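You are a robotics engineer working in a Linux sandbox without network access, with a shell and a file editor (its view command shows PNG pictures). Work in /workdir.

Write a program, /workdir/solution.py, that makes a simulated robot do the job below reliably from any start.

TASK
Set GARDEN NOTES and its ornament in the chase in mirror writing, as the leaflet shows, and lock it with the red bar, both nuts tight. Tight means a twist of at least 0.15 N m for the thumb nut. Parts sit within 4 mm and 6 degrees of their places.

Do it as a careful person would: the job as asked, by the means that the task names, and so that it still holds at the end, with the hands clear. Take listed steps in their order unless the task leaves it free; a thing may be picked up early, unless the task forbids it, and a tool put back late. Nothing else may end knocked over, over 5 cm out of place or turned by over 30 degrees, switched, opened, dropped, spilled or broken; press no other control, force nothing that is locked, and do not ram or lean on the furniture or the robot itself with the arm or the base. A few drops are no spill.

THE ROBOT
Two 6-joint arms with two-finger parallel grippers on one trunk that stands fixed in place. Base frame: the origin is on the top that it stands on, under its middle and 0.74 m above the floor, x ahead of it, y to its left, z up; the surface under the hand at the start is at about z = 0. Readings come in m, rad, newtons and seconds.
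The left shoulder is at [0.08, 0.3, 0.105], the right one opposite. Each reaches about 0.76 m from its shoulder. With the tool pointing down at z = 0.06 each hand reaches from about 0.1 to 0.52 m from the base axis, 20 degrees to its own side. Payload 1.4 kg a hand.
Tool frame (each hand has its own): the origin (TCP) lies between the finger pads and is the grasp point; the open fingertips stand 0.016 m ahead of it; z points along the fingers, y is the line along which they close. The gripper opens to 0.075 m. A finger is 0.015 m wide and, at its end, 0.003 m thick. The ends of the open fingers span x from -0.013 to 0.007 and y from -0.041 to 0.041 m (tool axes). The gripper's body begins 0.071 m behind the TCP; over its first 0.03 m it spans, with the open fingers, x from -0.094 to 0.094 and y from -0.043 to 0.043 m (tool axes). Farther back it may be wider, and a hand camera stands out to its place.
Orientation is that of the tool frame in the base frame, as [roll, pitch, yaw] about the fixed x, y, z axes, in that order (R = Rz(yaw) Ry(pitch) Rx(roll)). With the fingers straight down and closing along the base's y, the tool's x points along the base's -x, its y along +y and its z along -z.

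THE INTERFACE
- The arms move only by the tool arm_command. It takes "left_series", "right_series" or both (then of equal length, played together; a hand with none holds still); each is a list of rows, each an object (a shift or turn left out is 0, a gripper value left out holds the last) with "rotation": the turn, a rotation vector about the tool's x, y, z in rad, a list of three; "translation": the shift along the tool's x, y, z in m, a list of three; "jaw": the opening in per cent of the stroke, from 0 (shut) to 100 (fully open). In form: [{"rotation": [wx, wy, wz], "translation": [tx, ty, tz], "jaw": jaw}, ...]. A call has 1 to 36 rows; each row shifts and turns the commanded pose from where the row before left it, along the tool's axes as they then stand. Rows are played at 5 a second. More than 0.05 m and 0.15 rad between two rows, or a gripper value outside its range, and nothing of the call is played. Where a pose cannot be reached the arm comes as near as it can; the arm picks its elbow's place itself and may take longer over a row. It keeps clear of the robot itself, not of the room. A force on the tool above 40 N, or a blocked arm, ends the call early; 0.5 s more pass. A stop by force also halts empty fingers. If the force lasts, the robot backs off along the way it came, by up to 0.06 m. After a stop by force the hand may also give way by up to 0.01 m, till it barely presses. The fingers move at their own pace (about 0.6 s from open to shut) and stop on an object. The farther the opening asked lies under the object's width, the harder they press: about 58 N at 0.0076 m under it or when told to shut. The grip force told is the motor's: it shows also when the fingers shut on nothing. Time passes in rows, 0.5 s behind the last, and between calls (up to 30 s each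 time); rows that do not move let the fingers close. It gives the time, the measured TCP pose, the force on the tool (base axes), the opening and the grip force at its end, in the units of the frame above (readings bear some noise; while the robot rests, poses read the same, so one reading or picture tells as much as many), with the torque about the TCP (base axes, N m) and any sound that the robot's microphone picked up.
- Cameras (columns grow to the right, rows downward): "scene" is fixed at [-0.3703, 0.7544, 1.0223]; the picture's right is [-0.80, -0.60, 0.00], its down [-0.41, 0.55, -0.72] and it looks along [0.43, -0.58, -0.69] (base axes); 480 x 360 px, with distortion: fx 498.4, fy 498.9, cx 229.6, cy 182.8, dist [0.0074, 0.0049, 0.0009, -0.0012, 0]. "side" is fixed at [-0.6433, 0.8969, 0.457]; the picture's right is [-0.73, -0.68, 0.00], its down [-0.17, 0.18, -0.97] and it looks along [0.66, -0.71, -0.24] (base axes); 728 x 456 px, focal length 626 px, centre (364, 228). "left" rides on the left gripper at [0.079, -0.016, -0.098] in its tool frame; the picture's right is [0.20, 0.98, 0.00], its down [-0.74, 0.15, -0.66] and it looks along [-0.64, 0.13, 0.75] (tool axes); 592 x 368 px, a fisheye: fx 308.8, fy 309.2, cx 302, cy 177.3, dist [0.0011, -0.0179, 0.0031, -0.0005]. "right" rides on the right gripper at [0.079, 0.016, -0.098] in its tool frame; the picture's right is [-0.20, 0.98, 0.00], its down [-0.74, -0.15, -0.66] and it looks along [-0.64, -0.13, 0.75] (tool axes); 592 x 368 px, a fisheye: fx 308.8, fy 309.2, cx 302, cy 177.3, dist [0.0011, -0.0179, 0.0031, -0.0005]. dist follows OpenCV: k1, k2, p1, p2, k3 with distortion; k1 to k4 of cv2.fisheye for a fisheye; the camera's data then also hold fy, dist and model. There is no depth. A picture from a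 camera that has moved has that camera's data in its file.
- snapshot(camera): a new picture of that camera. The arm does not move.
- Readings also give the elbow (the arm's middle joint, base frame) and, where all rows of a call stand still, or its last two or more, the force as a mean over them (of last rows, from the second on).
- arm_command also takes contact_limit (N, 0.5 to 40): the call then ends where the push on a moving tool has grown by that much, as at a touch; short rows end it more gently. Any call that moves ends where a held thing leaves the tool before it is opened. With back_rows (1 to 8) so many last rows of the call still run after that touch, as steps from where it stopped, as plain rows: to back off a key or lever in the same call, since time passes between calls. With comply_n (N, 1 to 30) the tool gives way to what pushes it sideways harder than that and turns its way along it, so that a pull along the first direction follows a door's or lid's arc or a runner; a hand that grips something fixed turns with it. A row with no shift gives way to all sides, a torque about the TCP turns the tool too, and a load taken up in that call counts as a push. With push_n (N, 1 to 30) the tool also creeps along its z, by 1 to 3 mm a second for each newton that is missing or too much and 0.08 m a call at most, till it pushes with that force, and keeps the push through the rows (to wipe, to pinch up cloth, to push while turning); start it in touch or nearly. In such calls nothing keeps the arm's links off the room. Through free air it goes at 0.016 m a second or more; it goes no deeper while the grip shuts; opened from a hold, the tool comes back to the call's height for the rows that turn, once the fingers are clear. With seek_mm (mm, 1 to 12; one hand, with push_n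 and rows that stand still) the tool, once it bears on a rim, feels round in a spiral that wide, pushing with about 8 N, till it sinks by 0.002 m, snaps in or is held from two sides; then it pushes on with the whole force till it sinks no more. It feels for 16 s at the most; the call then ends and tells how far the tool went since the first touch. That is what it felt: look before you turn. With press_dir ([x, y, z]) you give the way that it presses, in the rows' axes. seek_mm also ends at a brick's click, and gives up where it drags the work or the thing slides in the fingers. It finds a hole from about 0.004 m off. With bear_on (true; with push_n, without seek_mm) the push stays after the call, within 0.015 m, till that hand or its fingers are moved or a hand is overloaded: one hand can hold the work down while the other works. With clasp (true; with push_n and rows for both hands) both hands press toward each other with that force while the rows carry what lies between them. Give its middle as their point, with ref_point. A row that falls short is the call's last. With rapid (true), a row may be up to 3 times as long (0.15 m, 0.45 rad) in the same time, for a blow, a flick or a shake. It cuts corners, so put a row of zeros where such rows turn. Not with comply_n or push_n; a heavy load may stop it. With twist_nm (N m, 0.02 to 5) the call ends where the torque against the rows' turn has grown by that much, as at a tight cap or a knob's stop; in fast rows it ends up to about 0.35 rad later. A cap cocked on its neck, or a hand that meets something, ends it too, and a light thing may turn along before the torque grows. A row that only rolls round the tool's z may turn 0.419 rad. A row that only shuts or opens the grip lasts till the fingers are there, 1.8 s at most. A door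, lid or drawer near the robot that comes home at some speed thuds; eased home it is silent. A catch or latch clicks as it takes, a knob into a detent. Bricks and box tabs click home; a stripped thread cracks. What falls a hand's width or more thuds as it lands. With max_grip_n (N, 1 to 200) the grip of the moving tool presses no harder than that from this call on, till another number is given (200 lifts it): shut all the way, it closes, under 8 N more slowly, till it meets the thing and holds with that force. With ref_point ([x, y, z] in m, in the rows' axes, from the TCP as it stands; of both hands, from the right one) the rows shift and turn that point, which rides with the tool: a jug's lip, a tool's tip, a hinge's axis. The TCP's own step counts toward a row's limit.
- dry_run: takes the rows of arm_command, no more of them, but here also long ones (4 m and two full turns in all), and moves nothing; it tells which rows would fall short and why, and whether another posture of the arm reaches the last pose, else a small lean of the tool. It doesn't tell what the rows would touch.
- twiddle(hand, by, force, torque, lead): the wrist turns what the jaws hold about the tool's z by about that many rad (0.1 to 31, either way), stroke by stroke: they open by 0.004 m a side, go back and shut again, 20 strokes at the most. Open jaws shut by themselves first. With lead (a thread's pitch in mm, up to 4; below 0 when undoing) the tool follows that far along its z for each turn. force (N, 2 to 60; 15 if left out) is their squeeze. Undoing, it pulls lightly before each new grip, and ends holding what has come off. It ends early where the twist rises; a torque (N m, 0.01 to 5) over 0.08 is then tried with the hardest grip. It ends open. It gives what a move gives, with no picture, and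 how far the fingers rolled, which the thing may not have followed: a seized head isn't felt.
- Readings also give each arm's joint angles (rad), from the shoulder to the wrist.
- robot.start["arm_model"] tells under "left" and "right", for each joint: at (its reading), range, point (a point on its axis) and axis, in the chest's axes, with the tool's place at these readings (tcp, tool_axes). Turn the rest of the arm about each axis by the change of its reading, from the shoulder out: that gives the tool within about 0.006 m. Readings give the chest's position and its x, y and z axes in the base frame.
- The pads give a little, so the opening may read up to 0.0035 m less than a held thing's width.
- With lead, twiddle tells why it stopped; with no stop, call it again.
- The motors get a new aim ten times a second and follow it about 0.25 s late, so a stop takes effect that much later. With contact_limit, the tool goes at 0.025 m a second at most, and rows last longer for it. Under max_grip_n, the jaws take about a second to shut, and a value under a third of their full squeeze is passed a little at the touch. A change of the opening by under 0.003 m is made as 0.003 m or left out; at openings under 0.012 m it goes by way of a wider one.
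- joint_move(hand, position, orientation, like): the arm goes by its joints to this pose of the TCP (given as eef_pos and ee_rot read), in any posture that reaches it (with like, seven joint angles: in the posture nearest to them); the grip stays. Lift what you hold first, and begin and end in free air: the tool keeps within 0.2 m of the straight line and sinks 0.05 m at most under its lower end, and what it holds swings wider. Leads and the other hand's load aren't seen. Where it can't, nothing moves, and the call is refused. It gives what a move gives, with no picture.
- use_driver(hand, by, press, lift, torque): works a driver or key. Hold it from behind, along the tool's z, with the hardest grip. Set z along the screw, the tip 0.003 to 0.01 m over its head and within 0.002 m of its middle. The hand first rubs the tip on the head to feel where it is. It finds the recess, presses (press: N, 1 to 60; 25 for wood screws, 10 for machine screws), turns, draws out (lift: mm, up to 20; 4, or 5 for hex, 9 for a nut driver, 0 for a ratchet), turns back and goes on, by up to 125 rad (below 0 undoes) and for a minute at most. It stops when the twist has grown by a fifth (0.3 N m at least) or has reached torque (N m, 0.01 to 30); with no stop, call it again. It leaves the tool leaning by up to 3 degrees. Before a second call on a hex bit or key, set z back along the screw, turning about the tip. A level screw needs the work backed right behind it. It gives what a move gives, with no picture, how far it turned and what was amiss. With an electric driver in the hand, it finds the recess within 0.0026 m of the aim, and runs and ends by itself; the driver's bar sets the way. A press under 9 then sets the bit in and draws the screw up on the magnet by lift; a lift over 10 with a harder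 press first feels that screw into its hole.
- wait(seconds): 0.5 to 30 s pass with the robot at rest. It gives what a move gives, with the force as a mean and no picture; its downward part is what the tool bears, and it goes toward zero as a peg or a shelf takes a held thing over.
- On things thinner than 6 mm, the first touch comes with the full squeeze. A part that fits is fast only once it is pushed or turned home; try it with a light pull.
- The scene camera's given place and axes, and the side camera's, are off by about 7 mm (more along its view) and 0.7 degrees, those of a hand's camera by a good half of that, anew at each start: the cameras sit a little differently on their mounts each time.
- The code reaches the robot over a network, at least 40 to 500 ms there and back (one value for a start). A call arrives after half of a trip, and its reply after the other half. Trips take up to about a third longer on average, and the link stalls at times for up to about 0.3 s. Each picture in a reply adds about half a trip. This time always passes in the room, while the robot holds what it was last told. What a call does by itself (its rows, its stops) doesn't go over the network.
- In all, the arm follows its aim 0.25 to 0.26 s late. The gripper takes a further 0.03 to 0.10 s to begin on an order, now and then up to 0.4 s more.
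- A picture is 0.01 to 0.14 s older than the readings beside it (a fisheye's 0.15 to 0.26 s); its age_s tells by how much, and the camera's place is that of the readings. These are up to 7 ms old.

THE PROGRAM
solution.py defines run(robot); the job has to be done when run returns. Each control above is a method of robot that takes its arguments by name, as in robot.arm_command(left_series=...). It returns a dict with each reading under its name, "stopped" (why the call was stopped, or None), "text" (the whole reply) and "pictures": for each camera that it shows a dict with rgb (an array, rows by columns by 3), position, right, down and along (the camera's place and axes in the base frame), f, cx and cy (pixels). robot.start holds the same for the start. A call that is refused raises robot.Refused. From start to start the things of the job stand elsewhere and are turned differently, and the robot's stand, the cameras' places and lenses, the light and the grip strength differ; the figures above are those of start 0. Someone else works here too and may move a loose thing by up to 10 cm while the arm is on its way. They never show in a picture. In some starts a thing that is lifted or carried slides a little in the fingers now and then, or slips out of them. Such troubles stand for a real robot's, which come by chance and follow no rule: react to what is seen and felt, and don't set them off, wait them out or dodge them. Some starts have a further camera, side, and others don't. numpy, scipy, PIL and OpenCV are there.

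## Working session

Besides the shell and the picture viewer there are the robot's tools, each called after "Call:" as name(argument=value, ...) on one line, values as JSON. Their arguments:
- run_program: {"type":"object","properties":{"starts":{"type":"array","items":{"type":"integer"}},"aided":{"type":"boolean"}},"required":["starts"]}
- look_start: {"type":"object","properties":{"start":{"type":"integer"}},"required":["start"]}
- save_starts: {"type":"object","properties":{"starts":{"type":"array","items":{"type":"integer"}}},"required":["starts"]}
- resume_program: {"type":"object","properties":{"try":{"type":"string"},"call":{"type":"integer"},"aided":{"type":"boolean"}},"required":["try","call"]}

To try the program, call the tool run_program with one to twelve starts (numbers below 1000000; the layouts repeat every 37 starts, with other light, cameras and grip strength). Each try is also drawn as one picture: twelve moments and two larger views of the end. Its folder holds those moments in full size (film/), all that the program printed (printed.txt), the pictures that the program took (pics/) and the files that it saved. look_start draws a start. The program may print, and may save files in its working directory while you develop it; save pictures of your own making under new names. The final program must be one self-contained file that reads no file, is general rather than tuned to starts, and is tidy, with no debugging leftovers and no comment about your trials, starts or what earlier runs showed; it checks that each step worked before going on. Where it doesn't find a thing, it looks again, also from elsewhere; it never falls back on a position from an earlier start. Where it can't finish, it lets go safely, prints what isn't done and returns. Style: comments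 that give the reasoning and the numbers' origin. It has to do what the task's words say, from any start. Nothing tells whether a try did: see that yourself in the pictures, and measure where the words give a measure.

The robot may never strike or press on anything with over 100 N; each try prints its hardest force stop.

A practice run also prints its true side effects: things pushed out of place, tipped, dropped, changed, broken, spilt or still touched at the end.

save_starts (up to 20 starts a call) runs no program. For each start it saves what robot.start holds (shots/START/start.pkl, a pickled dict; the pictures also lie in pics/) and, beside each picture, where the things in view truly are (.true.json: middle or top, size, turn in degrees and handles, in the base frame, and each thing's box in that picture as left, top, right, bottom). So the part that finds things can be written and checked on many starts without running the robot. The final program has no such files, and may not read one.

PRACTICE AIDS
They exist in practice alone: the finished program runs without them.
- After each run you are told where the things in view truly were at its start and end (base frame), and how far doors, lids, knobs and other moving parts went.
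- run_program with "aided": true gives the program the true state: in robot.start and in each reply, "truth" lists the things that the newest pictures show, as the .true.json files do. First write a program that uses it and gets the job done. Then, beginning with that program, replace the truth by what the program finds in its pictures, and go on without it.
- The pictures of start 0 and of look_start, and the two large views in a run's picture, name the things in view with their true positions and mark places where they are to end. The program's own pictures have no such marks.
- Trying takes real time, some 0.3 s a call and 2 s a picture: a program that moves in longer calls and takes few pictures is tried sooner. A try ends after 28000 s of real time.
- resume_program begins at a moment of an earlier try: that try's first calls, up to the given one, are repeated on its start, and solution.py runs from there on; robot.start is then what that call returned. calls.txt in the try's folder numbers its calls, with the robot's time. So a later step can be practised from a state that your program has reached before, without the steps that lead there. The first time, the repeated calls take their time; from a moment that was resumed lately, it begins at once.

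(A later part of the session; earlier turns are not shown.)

```bash
cd /workdir; ls; wc -l src/*.py dev/*.py; cat src/a_head.py src/c_parts.py
```

```text
dev
keep
pics
runs
shots
solution.py
src
start0
   75 src/a_head.py
   31 src/b_glyphs.py
   98 src/c_parts.py
  126 src/d_kin.py
  130 src/e_view.py
  194 src/f_world.py
  119 src/g_find.py
   82 src/h_move.py
   61 src/i_look.py
   35 dev/S.py
   27 dev/boot.py
    7 dev/boxfit.py
   15 dev/cam.py
   18 dev/data.py
   70 dev/fing.py
  113 dev/geo.py
   18 dev/glyph0.py
   28 dev/k.py
   40 dev/kfit.py
   18 dev/kin0.py
   16 dev/prof.py
   38 dev/reinit.py
   20 dev/t_sight.py
  113 dev/v0.py
   46 dev/x1.py
   19 dev/x2.py
   29 dev/x3.py
   36 dev/x4.py
   76 dev/xlib.py
 1698 total
"""Set GARDEN NOTES and its leaf in the chase in mirror writing and lock it with the red bar.

The hands lie centimetres and degrees from where they are read, while a row of type has 2 mm of play.
So every hand picture is matched against models of the parts, and one filter learns from it both where
the parts are and how each arm errs. The last millimetre is left to the walls and the neighbours.

Lengths are in m and angles in rad, except in tables marked mm. A pose is a 4 x 4 matrix.
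"""
import itertools

import cv2
import numpy as np
from scipy.spatial.transform import Rotation

MM = 1e-3
DEG = np.pi / 180
X, Y, Z = range(3)


class Trouble(Exception):
    """A step has not worked."""


# ---------------------------------------------------------------- poses

def shift(x=0.0, y=0.0, z=0.0):
    pose = np.eye(4)
    pose[:3, 3] = x, y, z
    return pose


def turn(axis, angle):
    pose = np.eye(4)
    i, j = (axis + 1) % 3, (axis + 2) % 3
    pose[i, i] = pose[j, j] = np.cos(angle)
    pose[j, i] = np.sin(angle)
    pose[i, j] = -pose[j, i]
    return pose


def pose_of(step):
    """The pose for a shift and a rotation vector."""
    pose = shift(*step[:3])
    pose[:3, :3] = cv2.Rodrigues(np.array(step[3:], float))[0]
    return pose


def step_of(pose):
    """The shift and the rotation vector of a pose."""
    return np.r_[pose[:3, 3], Rotation.from_matrix(pose[:3, :3]).as_rotvec()]


def inverse(pose):
    back = np.eye(4)
    back[:3, :3] = pose[:3, :3].T
    back[:3, 3] = -pose[:3, 3] @ pose[:3, :3]
    return back


def apply(pose, points):
    return points @ pose[:3, :3].T + pose[:3, 3]


def yaw_of(pose):
    return np.arctan2(pose[1, 0], pose[0, 0])


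def wrap(angle, period=2 * np.pi):
    return (angle + period / 2) % period - period / 2


def length(vectors):
    return np.linalg.norm(vectors, axis=-1)


WIDTH = dict(N=32, E=20, D=26, R=24, A=30, G=27, leaf=35, S=21, T=23, O=29)
BLOCK_LENGTH, BLOCK_BODY, BLOCK_TOP = 34, 20.4, 23.3
STICK_LENGTH, STICK_WIDTH, STICK_TOP = 160, 21, 12.8
BAR_WIDTH, BAR_TOP, BAR_HOLE = 24, 9.8, 3.4
NUT_RADIUS, NUT_TOP, NUT_HOLE = 11.2, 11.5, 2.7
# The chase, from its middle: outer half sizes, inner faces of the side and head walls, where the side walls end.
CHASE_X, CHASE_Y, SIDE, HEAD, WALL_END = 91, 85.2, 80.9, 75.1, -56
FLOOR, WALL_TOP = 7.6, 17.2
STUD_X, STUD_Y, STUD_RADIUS, STUD_TOP = 55, -69, 3, 26.6

TABLE, WOOD, INK, STICK, RED, BRASS, PLATE, WALL, HOLE, OTHER = range(10)

# Pictures are balanced so that the table is grey. For each pair of materials (inside an outline, outside it),
# the mix of R, G, B that is higher inside. Mixes of colour, not of brightness, are blind to shadows and gloss.
YELLOWER, BRIGHTER, REDDER = np.array([3, 0, -2.1]), np.array([0.5, 0.5, 0.5]), np.array([1, -1.8, 0.3])
CONTRAST = np.zeros((10, 10, 3))
CONTRAST[np.ix_((INK, PLATE, WALL), (TABLE, WOOD, STICK))] = -YELLOWER
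CONTRAST[np.ix_((WOOD, STICK, BRASS), (PLATE, WALL))] = YELLOWER
CONTRAST[np.ix_((INK, WALL), (PLATE,))] = -BRIGHTER
CONTRAST[STICK, TABLE] = 3.3, -3.7, 0
CONTRAST[RED, (TABLE, PLATE)] = REDDER
CONTRAST[RED, STICK] = 0.5, -2.5, 1.5
CONTRAST[BRASS, TABLE] = 0.5, 0.8, -1.8
CONTRAST[BRASS, RED] = 0, 1.8, -1.5
CONTRAST[HOLE, (RED, BRASS)] = -1.5, 0, 0


def rectangle(x0, x1, y0, y1):
    return np.array([(x1, y1), (x0, y1), (x0, y0), (x1, y0)], float)


def circle(x, y, radius, corners=20):
    angles = np.arange(corners) * 2 * np.pi / corners
    return np.c_[x + radius * np.cos(angles), y + radius * np.sin(angles)]


class Prism:
    """An upright solid of one material, given in mm, with a point every so often along its outline."""

    def __init__(self, loops, foot, top, material, spacing):
        self.loops, self.material = loops, material
        starts = np.vstack(loops)
        sides = np.vstack([np.roll(loop, -1, 0) for loop in loops]) - starts
        self.low, self.high = np.r_[starts.min(0), foot] * MM, np.r_[starts.max(0), top] * MM
        self.plan = None
        if len(starts) > 4:
            self.plan = np.zeros(np.ceil(np.ptp(starts, axis=0) * 5)[::-1].astype(int) + 2, np.uint8)
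            cv2.fillPoly(self.plan, [np.int32((loop - starts.min(0)) * 80) for loop in loops], 1, shift=4)
        counts = np.ceil(length(sides) / spacing).astype(int)
        self.side = np.repeat(np.arange(len(starts)), counts)
        self.share = np.concatenate([(np.arange(n) + 0.5) / n for n in counts])
        self.outline = (starts[self.side] + sides[self.side] * self.share[:, None]) * MM
        self.tangent = (sides / length(sides)[:, None])[self.side]
        self.quarter = np.rint(np.arctan2(*self.tangent.T) / (np.pi / 2)) % 4

    def silhouette(self, eye):
        """Outline points and tangents: at the foot where the side faces the eye, else at the top."""
        facing = ((eye[:2] - self.outline) * self.tangent[:, ::-1]) @ [1, -1] > 0
        height = np.where(facing, self.low[Z], self.high[Z])
        return np.c_[self.outline, height], np.c_[self.tangent, 0 * height]

    def hit(self, eye, rays):
        """How far each ray runs till it meets the prism."""
        a, b = (self.low - eye) / rays, (self.high - eye) / rays
        enter, leave = np.minimum(a, b).max(1), np.maximum(a, b).min(1)
        reach = np.where((0 < enter) & (enter < leave), enter, np.inf)
        k = np.flatnonzero(reach < np.inf)
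        if self.plan is not None and len(k):
            steps = np.linspace(enter[k], leave[k], 7).T
            cells = np.rint((eye[:2] + steps[..., None] * rays[k, None, :2] - self.low[:2]) * 5000).astype(int)
            reach[k] = np.where(self.plan[cells[..., 1], cells[..., 0]], steps, np.inf).min(1)
        return reach


def make_shapes():
    shapes = {}
    for kind, width in WIDTH.items():
        loops = [np.array([p.split(",") for p in loop.split()], float) for loop in GLYPHS[kind].split("|")]
        body = rectangle(-width / 2, width / 2, -BLOCK_LENGTH / 2, BLOCK_LENGTH / 2)
        shapes[kind] = [Prism([body], 0, BLOCK_BODY, WOOD, 3), Prism(loops, BLOCK_BODY, BLOCK_TOP, INK, 1.5)]
    half = STICK_LENGTH / 2
    shapes["stick"] = [Prism([rectangle(-half, half, -STICK_WIDTH / 2, STICK_WIDTH / 2)], 0, STICK_TOP, STICK, 3)]
    shapes["bar"] = [Prism([rectangle(-half, half, -BAR_WIDTH / 2, BAR_WIDTH / 2)], 0, BAR_TOP, RED, 3)]
    shapes["bar"] += [Prism([circle(x, 0, BAR_HOLE, 12)], BAR_TOP, BAR_TOP + 0.01, HOLE, 3) for x in (-STUD_X, STUD_X)]
    shapes["nut"] = [Prism([circle(0, 0, NUT_RADIUS, 28)], 0, NUT_TOP, BRASS, 3),
                     Prism([circle(0, 0, NUT_HOLE, 12)], NUT_TOP, NUT_TOP + 0.01, HOLE, 3)]
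    walls = [(-CHASE_X, -SIDE, WALL_END, CHASE_Y), (SIDE, CHASE_X, WALL_END, CHASE_Y), (-SIDE, SIDE, HEAD, CHASE_Y)]
    shapes["chase"] = [Prism([rectangle(-CHASE_X, CHASE_X, -CHASE_Y, CHASE_Y)], 0, FLOOR, PLATE, 4)]
    shapes["chase"] += [Prism([rectangle(*wall)], FLOOR, WALL_TOP, WALL, 4) for wall in walls]
    return shapes


SHAPES = make_shapes()
# The turn after which a part is the same again.
PERIOD = {kind: np.pi if kind in ("N", "O", "stick", "bar") else 2 * np.pi for kind in SHAPES}
PERIOD["nut"] = DEG
```

```bash
cd /workdir; cat src/d_kin.py src/e_view.py
```

```text
# ---------------------------------------------------------------- the arms (from robot.start["arm_model"])

AXES = Z, Y, Y, Y, X, Z
LINKS = [shift(0.02, 0, 0), shift(0, 0, 0.264), shift(-0.06, 0, 0.245), shift(0, 0, 0.074), shift(),
         shift(0.044, 0, 0.1663)]
LOWEST = np.array([-2.58, -1.535, 0.035, -1.535, -1.535, -2.059])
HIGHEST = np.array([2.58, 2.059, 3.054, 1.535, 1.535, 2.059])
DOWN = turn(Y, np.pi)

# A finger as cross-sections (mm, fitted to its outline in the hand pictures): z, x from and to, y from and to,
# with y counted from the pad.
FINGER = np.array([[16, 0.2, 5.3, 0.3, 0.3], [15.6, -4.5, 6.7, 0.2, 2.7], [1.8, -16.7, 6.7, 0.1, 5.1],
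                   [-12, -29.3, 6.8, 0.9, 7.5], [-21.7, -38, 7, 1.5, 11.4], [-43.7, -57.6, 7, 2.8, 20.6],
                   [-54, -56.6, 7, 2.4, 24.8]]) * MM
TIP = 0.016
STROKE = 0.075


def chain(joints):
    """The frames of the six joints and of the tool, from the arm's foot."""
    frames = [np.eye(4)]
    for axis, angle, link in zip(AXES, joints, LINKS):
        frames.append(frames[-1] @ turn(axis, angle) @ link)
    return frames


def solve_joints(tool):
    """The joint angles for a tool pose from the arm's foot, elbow up; None beyond the arm's length."""
    wrist = tool[:3, 3] - tool[:3, :3] @ LINKS[5][:3, 3]
    heading = np.arctan2(wrist[Y], wrist[X])
    m = turn(Z, -heading) @ tool
    pitch = np.arctan2(m[0, 2], m[2, 2]) % (2 * np.pi)
    out = np.hypot(wrist[X], wrist[Y]) - LINKS[0][X, 3] - LINKS[3][Z, 3] * np.sin(pitch)
    up = wrist[Z] - LINKS[3][Z, 3] * np.cos(pitch)
    upper, fore, crook = LINKS[1][Z, 3], length(LINKS[2][:3, 3]), np.arctan2(-LINKS[2][X, 3], LINKS[2][Z, 3])
    cosine = (out ** 2 + up ** 2 - upper ** 2 - fore ** 2) / (2 * upper * fore)
    if abs(cosine) > 1:
        return None
    bend = np.arccos(cosine)
    shoulder = np.arctan2(out, up) - np.arctan2(fore * np.sin(bend), upper + fore * cosine)
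    return np.array([heading, shoulder, bend + crook, pitch - shoulder - bend - crook,
                     -np.arcsin(np.clip(m[1, 2], -1, 1)), np.arctan2(m[1, 0], m[1, 1])])


def weight_torques(frames):
    """The torques of the links' weights; rough masses will do, as each joint's give is learnt."""
    points = np.array([frame[:3, 3] for frame in frames])
    middles, masses = (points[1:-1] + points[2:]) / 2, np.array([1.5, 1.0, 0.5, 0.4, 0.75])
    torques = np.zeros(6)
    for j in range(1, 6):
        lever = masses[j - 1:] @ (middles[j - 1:] - points[j])
        torques[j] = 9.81 * (lever[X] * frames[j][Y, AXES[j]] - lever[Y] * frames[j][X, AXES[j]])
    return torques


def finger_corners(width):
    """Both fingers' cross-sections in the tool frame: finger, section, corner, xyz."""
    z, x0, x1, y0, y1 = FINGER.T
    return np.array([np.stack([np.c_[x, side * (width / 2 + y), z] for x, y in ((x0, y0), (x1, y0), (x1, y1), (x0, y1))], 1)
                     for side in (-1, 1)])


class ArmModel:
    """Where an arm's hand truly is, for what its motors read."""

    # The errors and how large each may be. The task gives 2 to 6 degrees and some millimetres in all. The slack is
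    # what the rest can't explain, and holds only near the posture where it was seen. Blur shifts edges (pixels).
    OFFSET, GIVE, FOOT, TOOL, SLACK, BLUR = slice(0, 6), slice(6, 12), slice(12, 18), slice(18, 24), slice(24, 30), 30
    SPREAD = np.r_[[0.02] * 3, [0.04] * 3, [0.005] * 3, [0.02] * 3, [0.01] * 5, 0.001,
                   [0.002] * 3, [0.007] * 3, [0.001] * 3, [0.005] * 3, 0.2]

    def __init__(self, name):
        self.name, self.sign = name, 1 if name == "right" else -1
        self.foot = shift(0.06, -0.3 * self.sign, 0.105)
        self.errors = np.zeros(len(self.SPREAD))
        # The camera's nominal place and axes, as the task gives them; the fingers' outline corrects them.
        along = np.array([-0.643, -0.133 * self.sign, 0.754])
        right = np.array([-0.203 * self.sign, 0.979, 0])
        self.mount = shift(0.0787, 0.0162 * self.sign, -0.0981)
        self.mount[:3, :3] = Rotation.from_matrix(np.c_[right, np.cross(along, right), along]).as_matrix()
        self.joints, self.width, self.seen_at = np.zeros(6), STROKE, np.zeros(6)

    def read(self, reply):
        angles = reply[self.name + "_joint angles"]
        self.joints = np.array([self.sign * angles[0], angles[1], angles[3], angles[4],
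                                self.sign * (angles[5] - np.pi / 2), self.sign * angles[6]])
        self.width = reply[self.name + "_gripper_width"]

    def nudge(self, step):
        self.errors = self.errors + step

    def tool_at(self, joints, errors=None):
        e = self.errors if errors is None else errors
        true = joints + e[self.OFFSET] + e[self.GIVE] * weight_torques(chain(joints))
        return self.foot @ pose_of(e[self.FOOT]) @ chain(true)[-1] @ pose_of(e[self.TOOL] + e[self.SLACK])

    def joints_for(self, tool, margin=0.0):
        """What the motors must read for a true tool pose; None if out of reach or within margin of a limit."""
        e = self.errors
        true = solve_joints(inverse(self.foot @ pose_of(e[self.FOOT])) @ tool @ inverse(pose_of(e[self.TOOL] + e[self.SLACK])))
        if true is None:
            return None
        joints = true - e[self.OFFSET]
        joints = joints - e[self.GIVE] * weight_torques(chain(joints))
        return joints if np.all((LOWEST + margin < joints) & (joints < HIGHEST - margin)) else None

    @property
    def pose(self):
        return self.tool_at(self.joints)

    def sensitivity(self):
        """How the tool moves, in its own frame, with each error."""
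        back = inverse(self.pose)
        return np.array([step_of(back @ self.tool_at(self.joints, self.errors + 1e-5 * e)) * 1e5
                         for e in np.eye(len(self.errors))]).T

    def balls(self, joints):
        """The arm as balls (x, y, z, radius): foot, links, the gripper's body, camera and fingers."""
        points = np.array([frame[:3, 3] for frame in chain(joints + self.errors[self.OFFSET])]) + self.foot[:3, 3]
        links = [np.linspace(a, b, 6) for a, b in ((points[0] * [1, 1, 0.2], points[1]), points[1:3], points[2:4])]
        hand = np.array([(-44, 0, -166, 45), (-44, 0, -115, 45), (-60, 0, -85, 45), (0, 0, -85, 45), (50, 0, -95, 40),
                         (85, 16 * self.sign, -110, 30), (-25, 30, -50, 35), (-25, -30, -50, 35), (-5, 0, -15, 30)]) * MM
        return np.vstack([np.c_[np.vstack(links), np.full(18, 0.05)],
                          np.c_[apply(self.tool_at(joints), hand[:, :3]), hand[:, 3]]])


# ---------------------------------------------------------------- pictures

# Blur lets the brighter side of an edge grow, by about this many pixels into the dark faces of the type.
INK_BLUR = 0.35


class View:
    """One picture of a hand's camera."""

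    def __init__(self, picture):
        self.focal, self.centre = np.array([picture["f"], picture["fy"]]), np.array([picture["cx"], picture["cy"]])
        self.distortion = np.r_[np.array(picture["dist"])[::-1], 1]
        # The table's colour is the commonest near that of pale wood; dividing by it removes the colour cast.
        rgb = picture["rgb"].astype(np.float32)
        colours = rgb[::4, ::4].reshape(-1, 3) + 1
        colours = colours[colours[:, 1] > 50]
        ratios, table = colours / colours[:, 1:2], np.array([1.21, 1, 0.72])
        for window in (0.1, 0.05, 0.04):
            near = np.abs(ratios - table).max(1) < window
            if near.sum() > 300:
                table = np.median(ratios[near], 0)
        self.rgb = rgb / table.astype(np.float32)
        self.hidden = np.zeros(rgb.shape[:2], np.uint8)
        self.camera = np.eye(4)
        self.blurred = {}

    def project(self, points):
        """Pixels of points in the camera's frame, by the fisheye model."""
        off_axis = np.hypot(points[..., X], points[..., Y]) + 1e-12
        angle = np.arctan2(off_axis, points[..., Z])
        bent = angle * np.polyval(self.distortion, np.minimum(angle, 1.4) ** 2)
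        return self.centre + self.focal * points[..., :2] * (bent / off_axis)[..., None]

    def rays(self, pixels):
        flat = (pixels - self.centre) / self.focal
        angle = bent = length(flat) + 1e-12
        for _ in range(4):
            angle = bent / np.polyval(self.distortion, angle ** 2)
        return np.concatenate([flat * (np.sin(angle) / bent)[..., None], np.cos(angle)[..., None]], -1)

    def slopes(self, points, normals):
        """Pixels that the points move along the normals for each metre along the camera's axes."""
        here = self.project(points)
        return np.stack([((self.project(points + 1e-6 * e) - here) * normals).sum(1) for e in np.eye(3)], 1) * 1e6

    def edge_pixels(self, points, tangents):
        """Pixels and outward normals of outline points in the camera's frame."""
        pixels = self.project(points)
        along = self.project(points + 1e-5 * tangents) - pixels
        return pixels, along[:, ::-1] * [-1, 1] / (length(along)[:, None] + 1e-12)

    @staticmethod
    def pick(image, pixels, outside=0):
        pixels = np.float32(pixels)
        values = cv2.remap(image, pixels.reshape(len(pixels), -1, 2), None, cv2.INTER_LINEAR, borderValue=[outside] * 3)
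        return values.reshape(pixels.shape[:-1] + image.shape[2:])

    def finger_mask(self, mount, width, scale=1):
        mask = np.zeros(np.array(self.hidden.shape) * scale, np.uint8)
        for sections in finger_corners(width):
            for near, far in zip(sections, sections[1:]):
                rings = np.linspace(near, far, 3)
                rings = np.concatenate([rings, (rings + np.roll(rings, 1, 1)) / 2], 1)
                pixels = (self.project(apply(inverse(mount), rings)) + 0.5) * scale - 0.5
                for half in (pixels[:2], pixels[1:]):
                    cv2.fillConvexPoly(mask, cv2.convexHull(np.int32(half.reshape(-1, 2) * 8)), 1, shift=3)
        return mask

    def hide_robot(self, arm, arms):
        """Mark the fingers, the gripper's body (the lowest rows), the arms and the lens's dark corners."""
        hidden = self.finger_mask(arm.mount, arm.width)
        rows, columns = np.indices(hidden.shape)
        hidden[(rows > 300) | (np.hypot(columns - self.centre[0], rows - self.centre[1]) > 295)] = 1
        balls = np.vstack([a.balls(a.joints)[:12 if a is arm else None] for a in arms])
        for point, radius in zip(apply(inverse(arm.pose @ arm.mount), balls[:, :3]), balls[:, 3]):
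            if point[Z] > 0:
                size = self.focal[0] * np.arcsin(min(radius / length(point), 1))
                cv2.circle(hidden, tuple(int(v) for v in self.project(point)), int(size), 1, -1)
        self.hidden = cv2.dilate(hidden, np.ones((7, 7), np.uint8))

    def find_edges(self, pixels, normals, contrasts, reach):
        """Along each normal, within reach pixels: the offset of the best drop in contrast, and its steepness."""
        blur = max(0.6, reach / 8)
        if blur not in self.blurred:
            self.blurred[blur] = cv2.GaussianBlur(self.rgb, (0, 0), blur)
        step = max(0.5, reach / 12)
        offsets = np.arange(-reach - 2 * step, reach + 2.01 * step, step)
        colours = self.pick(self.blurred[blur], pixels[:, None] + normals[:, None] * offsets[:, None])
        profile = (colours * contrasts[:, None]).sum(-1) / (colours.mean((1, 2))[:, None] + 10)
        drop = (profile[:, :-2] - profile[:, 2:]) / (2 * step) * max(1, blur)
        before, peak, after, offsets = drop[:, :-2], drop[:, 1:-1], drop[:, 2:], offsets[2:-2]
        steep = np.where((peak >= before) & (peak >= after), peak, 0)
        best = np.arange(len(pixels)), (steep * np.exp(-0.5 * (offsets / reach) ** 2)).argmax(1)
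        fine = 0.5 * (before - after)[best] / np.minimum((before - 2 * peak + after)[best], -1e-9)
        return offsets[best[1]] + step * np.clip(fine, -0.5, 0.5), steep[best]


def edge_weights(offsets, steepness, reach):
    """Faint edges count less (a clear one drops by 0.12 a pixel), and so do those far from the model."""
    return np.clip(steepness / 0.12, 0, 1) / np.hypot(1, offsets / max(reach / 3, 0.7)) / max(1, reach / 2)


def fit_mount(arm, views):
    """Correct the camera's place on the hand from the outline of the open fingers."""
    corners = finger_corners(STROKE)[:, :-1]
    starts = np.vstack([corners[:, :-1].reshape(-1, 3), corners[:, 0].reshape(-1, 3)])
    ends = np.vstack([corners[:, 1:].reshape(-1, 3), np.roll(corners[:, 0], 1, 1).reshape(-1, 3)])
    counts = np.ceil(length(ends - starts) / 0.0015).astype(int)
    points = np.vstack([a + np.outer(np.arange(n) + 0.5, b - a) / n for a, b, n in zip(starts, ends, counts) if n])
    tangents = np.repeat(ends - starts, counts, 0)
    spread, total, agree = np.r_[[0.0035] * 3, [0.005] * 3], np.zeros(6), 0
    for reach in (24, 24, 16, 12, 8, 5, 3, 2, 2):
        seen = apply(inverse(arm.mount), points)
        pixels, normals = views[0].edge_pixels(seen, tangents @ arm.mount[:3, :3])
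        mask = views[0].finger_mask(arm.mount, STROKE, 4)
        covered = {d: View.pick(mask, (pixels + d * normals + 0.5) * 4 - 0.5) > 0 for d in (-3, -1, 1, 3)}
        k = (covered[1] != covered[-1]) & ~(covered[3] & covered[-3]) & (pixels[:, 1] < 300)
        seen, pixels, normals = seen[k], pixels[k], normals[k] * np.where(covered[1][k], -1, 1)[:, None]
        slopes = views[0].slopes(seen, normals)
        rows = np.tile(-np.c_[slopes, np.cross(seen, slopes)], (len(views), 1))
        darker = np.tile([-1.2, -0.3, 0.5], (len(seen), 1))
        offsets, steepness = np.hstack([view.find_edges(pixels, normals, darker, reach) for view in views])
        weights = edge_weights(offsets, steepness, reach)
        rows *= weights[:, None]
        step = np.linalg.solve(rows.T @ rows + np.diag(spread ** -2), rows.T @ (offsets * weights) - total / spread ** 2)
        arm.mount, total = arm.mount @ pose_of(step), total + step
        agree = np.mean((np.abs(offsets) < 0.7) & (steepness > 0.05))
    return agree
```

```bash
cd /workdir; cat src/f_world.py src/g_find.py
```

```text
# ---------------------------------------------------------------- tracking

def lying(place, angle):
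    """The uncertainty of a part that lies flat."""
    return np.array([place, place, 0.0002, 0.003, 0.003, angle])


class Thing:
    """A part, with its pose in the frame of what carries it: the table (None), the chase or a hand."""

    def __init__(self, kind, local, parent=None):
        self.kind, self.local, self.parent = kind, local, parent
        self.shown, self.support, self.sides = 0, 0.0, 0
        self.outline = sum(len(prism.outline) for prism in SHAPES[kind] if prism.material != WOOD)

    @property
    def pose(self):
        return self.local if self.parent is None else self.parent.pose @ self.local

    def nudge(self, step):
        self.local = self.local @ pose_of(step)

    @property
    def confirmed(self):
        """Did the last picture show enough of its outline, and where the model has it?"""
        return self.shown >= 12 and self.support > 0.5


def carry_over(pose):
    """Turns a small step of a frame into the step of another frame that is fixed to it at this pose."""
    back = pose[:3, :3].T
    return np.block([[back, back @ np.cross(pose[:3, 3], np.eye(3))], [np.zeros((3, 3)), back]])


def cast(things, poses, rays):
    """For rays from the camera, with the things' poses in its frame: reach, material and index of what is met."""
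    reach, material, owner = np.full(len(rays), np.inf), np.full(len(rays), TABLE), np.full(len(rays), -1)
    for index, (thing, pose) in enumerate(zip(things, poses)):
        eye, local = inverse(pose)[:3, 3], rays @ pose[:3, :3] + 1e-12
        size = length(SHAPES[thing.kind][0].high) + 0.003
        k = np.flatnonzero(eye @ eye - (local @ eye) ** 2 < size ** 2)
        for prism in SHAPES[thing.kind] if len(k) else ():
            met = prism.hit(eye, local[k])
            nearer = met < reach[k]
            reach[k[nearer]], material[k[nearer]], owner[k[nearer]] = met[nearer], prism.material, index
    return reach, material, owner


class Edges:
    """The points of the things' outlines that a picture should show, and what it shows there."""

    def __init__(self, view, things, poses, reach, blur=INK_BLUR):
        rows = []
        for index, (thing, pose) in enumerate(zip(things, poses)):
            for prism in SHAPES[thing.kind]:
                points, tangents = prism.silhouette(inverse(pose)[:3, 3])
                labels = np.tile((index, prism.material), (len(points), 1))
                rows.append(np.c_[apply(pose, points), tangents @ pose[:3, :3].T, labels, prism.quarter])
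        rows = np.vstack(rows)
        pixels, normals = view.edge_pixels(rows[:, :3], rows[:, 3:6])
        k = np.flatnonzero(View.pick(view.hidden, pixels[:, None] + [[-3], [3]] * normals[:, None], 1).max(1) == 0)
        probes = np.vstack([pixels[k] + d * normals[k] for d in (-1.5, 1.5)])
        depth, material, met = (a.reshape(2, -1) for a in cast(things, poses, view.rays(probes)))
        owner, inside, quarter = rows[k, 6:].astype(int).T
        contrasts = CONTRAST[inside, material[1]]
        clear = (met[0] == owner) & (material[0] == inside) & contrasts.any(1) & (depth.min(0) > length(rows[k, :3]) - 0.015)
        k = k[clear]
        self.points, self.pixels, self.normals = rows[k, :3], pixels[k], normals[k]
        self.owner, self.quarter, self.inky = owner[clear], quarter[clear], inside[clear] == INK
        self.offsets = self.steepness = np.zeros(0)
        if len(k):
            self.offsets, self.steepness = view.find_edges(self.pixels, self.normals, contrasts[clear], reach)
        self.offsets = self.offsets + blur * self.inky
        self.weights = edge_weights(self.offsets, self.steepness, reach)
        self.slopes = view.slopes(self.points, self.normals)

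    def support(self, index):
        """How well a thing's outline is found, from 0 to 1, and how many of its four sides show.

        A stick that is misplaced lengthwise still fits along its long sides, so the worst side counts half."""
        own = self.owner == index
        fit = np.exp(-(self.offsets[own] / 1.2) ** 2) * np.clip(self.steepness[own] / 0.06, 0, 1)
        sides = [fit[self.quarter[own] == q].mean() for q in range(4) if np.sum(self.quarter[own] == q) >= 4]
        return ((fit.mean() + min(sides)) / 2 if sides else 0.0), len(sides)


class World:
    """A Kalman filter over both arms' errors and all parts' poses."""

    def __init__(self, arms):
        self.arms, self.things = list(arms), []
        self.covariance = np.diag(np.concatenate([arm.SPREAD for arm in arms]) ** 2)

    def span(self, node):
        size = len(ArmModel.SPREAD)
        if node in self.arms:
            return np.arange(size) + size * self.arms.index(node)
        return np.arange(6) + size * len(self.arms) + 6 * self.things.index(node)

    def add(self, thing, spread):
        self.things.append(thing)
        self.covariance = np.pad(self.covariance, (0, 6))
        self.loosen(thing, spread)

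    def remove(self, thing):
        span = self.span(thing)
        self.covariance = np.delete(np.delete(self.covariance, span, 0), span, 1)
        self.things.remove(thing)

    def loosen(self, thing, spread):
        span = self.span(thing)
        self.covariance[span, span] += np.square(spread)

    def put(self, thing, parent, local, spread):
        """The thing now rides on parent, and only this is known of its pose."""
        self.remove(thing)
        thing.parent, thing.local = parent, local
        self.add(thing, spread)

    def age_slack(self, arm):
        """The slack is forgotten over about 0.3 rad of joint travel, and in part by any move."""
        kept = 0.9 * np.exp(-length(arm.joints - arm.seen_at) / 0.3)
        span = self.span(arm)[arm.SLACK]
        arm.errors[arm.SLACK] *= kept
        self.covariance[span] *= kept
        self.covariance[:, span] *= kept
        self.covariance[span, span] += (1 - kept ** 2) * arm.SPREAD[arm.SLACK] ** 2
        arm.seen_at = arm.joints

    def poses_in(self, arm):
        back = inverse(arm.pose @ arm.mount)
        return [back @ thing.pose for thing in self.things]

    def rows(self, arm, sensitivity, poses, points, slopes, owner):
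        """How the pixel measures of points on the things change with the filter's state."""
        rows = np.zeros((len(points), len(self.covariance)))
        for index in np.unique(owner):
            k, thing = np.flatnonzero(owner == index), self.things[index]
            local = slopes[k] @ poses[index][:3, :3]
            own = np.c_[local, np.cross(apply(inverse(poses[index]), points[k]), local)]
            rows[np.ix_(k, self.span(thing))] = own
            if thing.parent in self.things:
                rows[np.ix_(k, self.span(thing.parent))] = own @ carry_over(thing.local)
            if thing.parent is not arm:
                rows[np.ix_(k, self.span(arm))] = -own @ carry_over(arm.mount @ poses[index]) @ sensitivity
        return rows

    def update(self, arm, view, reaches, sightings=()):
        """Fit arm and things to the picture's edges, from coarse to fine. Sightings (thing, point on it, pixel)
        only lead the fit near enough to begin."""
        view.hide_robot(arm, self.arms)
        if not self.things:
            return
        sensitivity, prior = arm.sensitivity(), np.linalg.inv(self.covariance)
        total, blur = np.zeros(len(prior)), self.span(arm)[arm.BLUR]

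        def solve(rows, offsets, weights):
            rows = rows * weights[:, None]
            information = prior + rows.T @ rows
            step = np.linalg.solve(information, rows.T @ (offsets * weights) - prior @ total)
            total[:] += step
            for node in self.arms + self.things:
                node.nudge(step[self.span(node)])
            return information

        for tolerance in (30, 10, 4, 2) if sightings else ():
            poses = self.poses_in(arm)
            owner = np.repeat([self.things.index(thing) for thing, _, _ in sightings], 2)
            points = np.array([apply(poses[i], point) for i, (_, point, _) in zip(owner[::2], sightings)])
            offsets = np.array([pixel for _, _, pixel in sightings]) - view.project(points)
            points = np.repeat(points, 2, 0)
            slopes = view.slopes(points, np.tile(np.eye(2), (len(sightings), 1)))
            solve(self.rows(arm, sensitivity, poses, points, slopes, owner), offsets.ravel(),
                  np.repeat(1 / np.hypot(1, length(offsets) / tolerance), 2))
        information = prior
        for last, reach in zip([False] * len(reaches) + [True], [*reaches, 2]):
            poses = self.poses_in(arm)
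            edges = Edges(view, self.things, poses, reach, INK_BLUR - arm.errors[arm.BLUR])
            for index, thing in enumerate(self.things if reach == 2 else ()):
                thing.shown, (thing.support, thing.sides) = np.sum(edges.owner == index), edges.support(index)
                if last and not thing.confirmed:
                    edges.weights[edges.owner == index] = 0
            rows = self.rows(arm, sensitivity, poses, edges.points, edges.slopes, edges.owner)
            rows[:, blur] = edges.inky
            information = solve(rows, edges.offsets, edges.weights)
        covariance = np.linalg.inv(information)
        self.covariance = (covariance + covariance.T) / 2
        # Errors of the models are the same along an edge, so no picture may settle a part for good.
        for thing in self.things:
            if thing.confirmed:
                self.loosen(thing, [0.0002, 0.0002, 0, 0, 0, 0.0002 / length(SHAPES[thing.kind][0].high)])
        view.camera = arm.pose @ arm.mount


# ---------------------------------------------------------------- finding

def stencils(kind, cell, count, size):
    """Top views of a part at count turns, size mm wide, with cell mm to a pixel."""
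    shade = {INK: 1, STICK: 1, RED: 1, BRASS: 1, PLATE: 0.6, WALL: -1}
    cells, found = int(size / cell) // 2 * 2 + 1, []
    for angle in np.arange(count) * PERIOD[kind] / count:
        image = np.zeros((cells * 4, cells * 4), np.float32)
        for prism in SHAPES[kind]:
            loops = [loop @ turn(Z, angle)[:2, :2].T * 4 / cell + cells * 2 - 0.5 for loop in prism.loops]
            cv2.fillPoly(image, [np.int32(loop * 8) for loop in loops], shade.get(prism.material, 0), shift=3)
        image = cv2.GaussianBlur(cv2.resize(image, (cells, cells), interpolation=cv2.INTER_AREA), (0, 0), 0.6)
        # Long parts are cut out with a margin of 12 mm, so that their neighbours don't count.
        x, y, wide, high = cv2.boundingRect(np.uint8(np.abs(image) > 0.3))
        x, y = (max(0, min(a, cells - a - b) - int(12 / cell)) for a, b in ((x, wide), (y, high)))
        found.append((kind, angle, image[y:cells - y, x:cells - x]))
    return found


def inkiness(r, g, b):
    """Wood and table are yellow, ink is not, even where it shines. Only what lies near wood counts."""
    yellow, window = r - 0.7 * b, np.ones((13, 13), np.uint8)
    around = cv2.morphologyEx(yellow, cv2.MORPH_CLOSE, window)
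    wood = cv2.blur((r - b) / (r + b + 6), (2, 2)) > 0.1
    return (around - yellow) / (np.abs(around) + 12) * cv2.dilate(np.uint8(wood), window, iterations=2)


def redness(r, g, b):
    return (r - g) / (r + g + 6)


def brassiness(r, g, b):
    return (g - b) / (g + b + 6) - np.abs(redness(r, g, b))


def coolness(r, g, b):
    return np.clip((b - r) / (b + r + 6) / 0.12, 0, 1) * np.clip(2 * g / np.median(g) - 1.5, -0.6, 0.5)


# For each family: height and cell (mm) of the top view, the measure, its range on the part, the least correlation,
# the least share in view, and the stencils.
FAMILIES = [
    (22, 1.5, inkiness, (0.2, 1), 0.75, 0.97, [s for k in WIDTH for s in stencils(k, 1.5, round(PERIOD[k] / DEG / 10), 44)]),
    (6, 2.5, redness, (0.06, 0.21), 0.65, 0.85, stencils("stick", 2.5, 45, 185)),
    (5, 2.5, redness, (0.23, 1), 0.65, 0.75, stencils("bar", 2.5, 45, 185)),
    (6, 1.5, brassiness, (0.1, 1), 0.72, 0.97, stencils("nut", 1.5, 1, 40)),
    (10, 4, coolness, (0.1, 1), 0.7, 0.6, stencils("chase", 4, 60, 280)),
]


def top_view(view, height, cell, reach=0.3):
    """The picture laid on a level plane round the camera: colours, where they count, and the first cell's place."""
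    eye = view.camera[:3, 3]
    steps = np.arange(-reach, reach, cell)
    points = np.stack([*np.meshgrid(steps + eye[X], steps + eye[Y]), np.full((len(steps),) * 2, height)], -1)
    pixels = view.project(apply(inverse(view.camera), points))
    # Beyond 55 degrees from the vertical parts hide too much of themselves, and beyond 0.42 m they are too small.
    good = (View.pick(view.hidden, pixels, 1) == 0) & (length(points - eye) < min(0.42, (eye[Z] - height) / np.cos(55 * DEG)))
    x, y, wide, high = cv2.boundingRect(np.uint8(good))
    window = slice(y, y + max(high, 1)), slice(x, x + max(wide, 1))
    return View.pick(view.rgb, pixels[window]), good[window], points[y, x]


def try_out(view, kind, pose):
    """Fit a lone part to the picture: the share of its outline that is found, and its pose."""
    thing, spread = Thing(kind, inverse(view.camera) @ pose), np.array([0.005, 0.005, 0.01, 0.04, 0.04, 0.15])
    total = np.zeros(6)
    for reach in (8, 5, 3, 2, 2):
        edges = Edges(view, [thing], [thing.local], reach)
        slopes = edges.slopes @ thing.local[:3, :3]
        rows = np.c_[slopes, np.cross(apply(inverse(thing.local), edges.points), slopes)] * edges.weights[:, None]
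        step = np.linalg.solve(rows.T @ rows + np.diag(spread ** -2),
                               rows.T @ (edges.offsets * edges.weights) - total / spread ** 2)
        thing.nudge(step)
        total += step
    support, sides = edges.support(0)
    return support * (sides == 4), view.camera @ thing.local


def sight(view, kinds):
    """The parts in the picture that are of these kinds or their families: (kind, pose, share of outline found)."""
    found = []
    for height, cell, measure, (least, most), alike, in_view, family in FAMILIES:
        if not any(kind in kinds for kind, _, _ in family):
            continue
        colours, good, origin = top_view(view, height * MM, cell * MM)
        if good.sum() < 100:
            continue
        colours[~good] = np.median(colours[good, 1])
        image = np.float32(measure(*cv2.split(colours)) * good)
        # A faint grain keeps the correlation from finding shapes in blank areas.
        grainy = image + np.float32(np.indices(image.shape).sum(0) % 2 * least / 3)
        best = np.zeros(image.shape, np.float32)
        for _, _, stencil in family:
            padded = np.pad(grainy, [(n // 2, n // 2) for n in stencil.shape])
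            best = np.maximum(best, cv2.matchTemplate(padded, stencil, cv2.TM_CCOEFF_NORMED))
        apart = np.ones((min(family[0][2].shape),) * 2, np.uint8)
        for peak in np.argwhere((best > alike) & (best == cv2.dilate(best, apart)))[:, ::-1]:
            guesses = []
            for kind, angle, stencil in family:
                patch = cv2.getRectSubPix(grainy, np.add(stencil.shape[::-1], 4), peak.astype(float))
                _, likeness, _, corner = cv2.minMaxLoc(cv2.matchTemplate(patch, stencil, cv2.TM_CCOEFF_NORMED))
                guesses.append((likeness, kind, angle, peak + corner - 2, stencil))
            guesses.sort(key=lambda guess: -guess[0])
            cells = np.argwhere(guesses[0][4] > 0.55)[:, ::-1] + peak - np.array(guesses[0][4].shape[::-1]) // 2
            values, shown = View.pick(image, cells), View.pick(np.uint8(good), cells) > 0
            if shown.mean() < in_view or not least < np.median(values[shown]) < most:
                continue
            # D, G and O, or S and the leaf either way up, correlate much alike; their outlines tell them apart.
            tried = []
            for likeness, kind, angle, middle, _ in guesses:
                new = all(kind != k or abs(wrap(angle - yaw_of(p), PERIOD[k])) > 40 * DEG for k, p, _ in tried)
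                if new and len(tried) < 4 and likeness > guesses[0][0] - 0.1:
                    share, pose = try_out(view, kind, shift(*(origin[:2] + middle * cell * MM)) @ turn(Z, angle))
                    tried.append((kind, pose, share))
            found += [entry for entry in sorted(tried, key=lambda entry: entry[2])[-1:] if entry[2] > 0.5]
    return found
```

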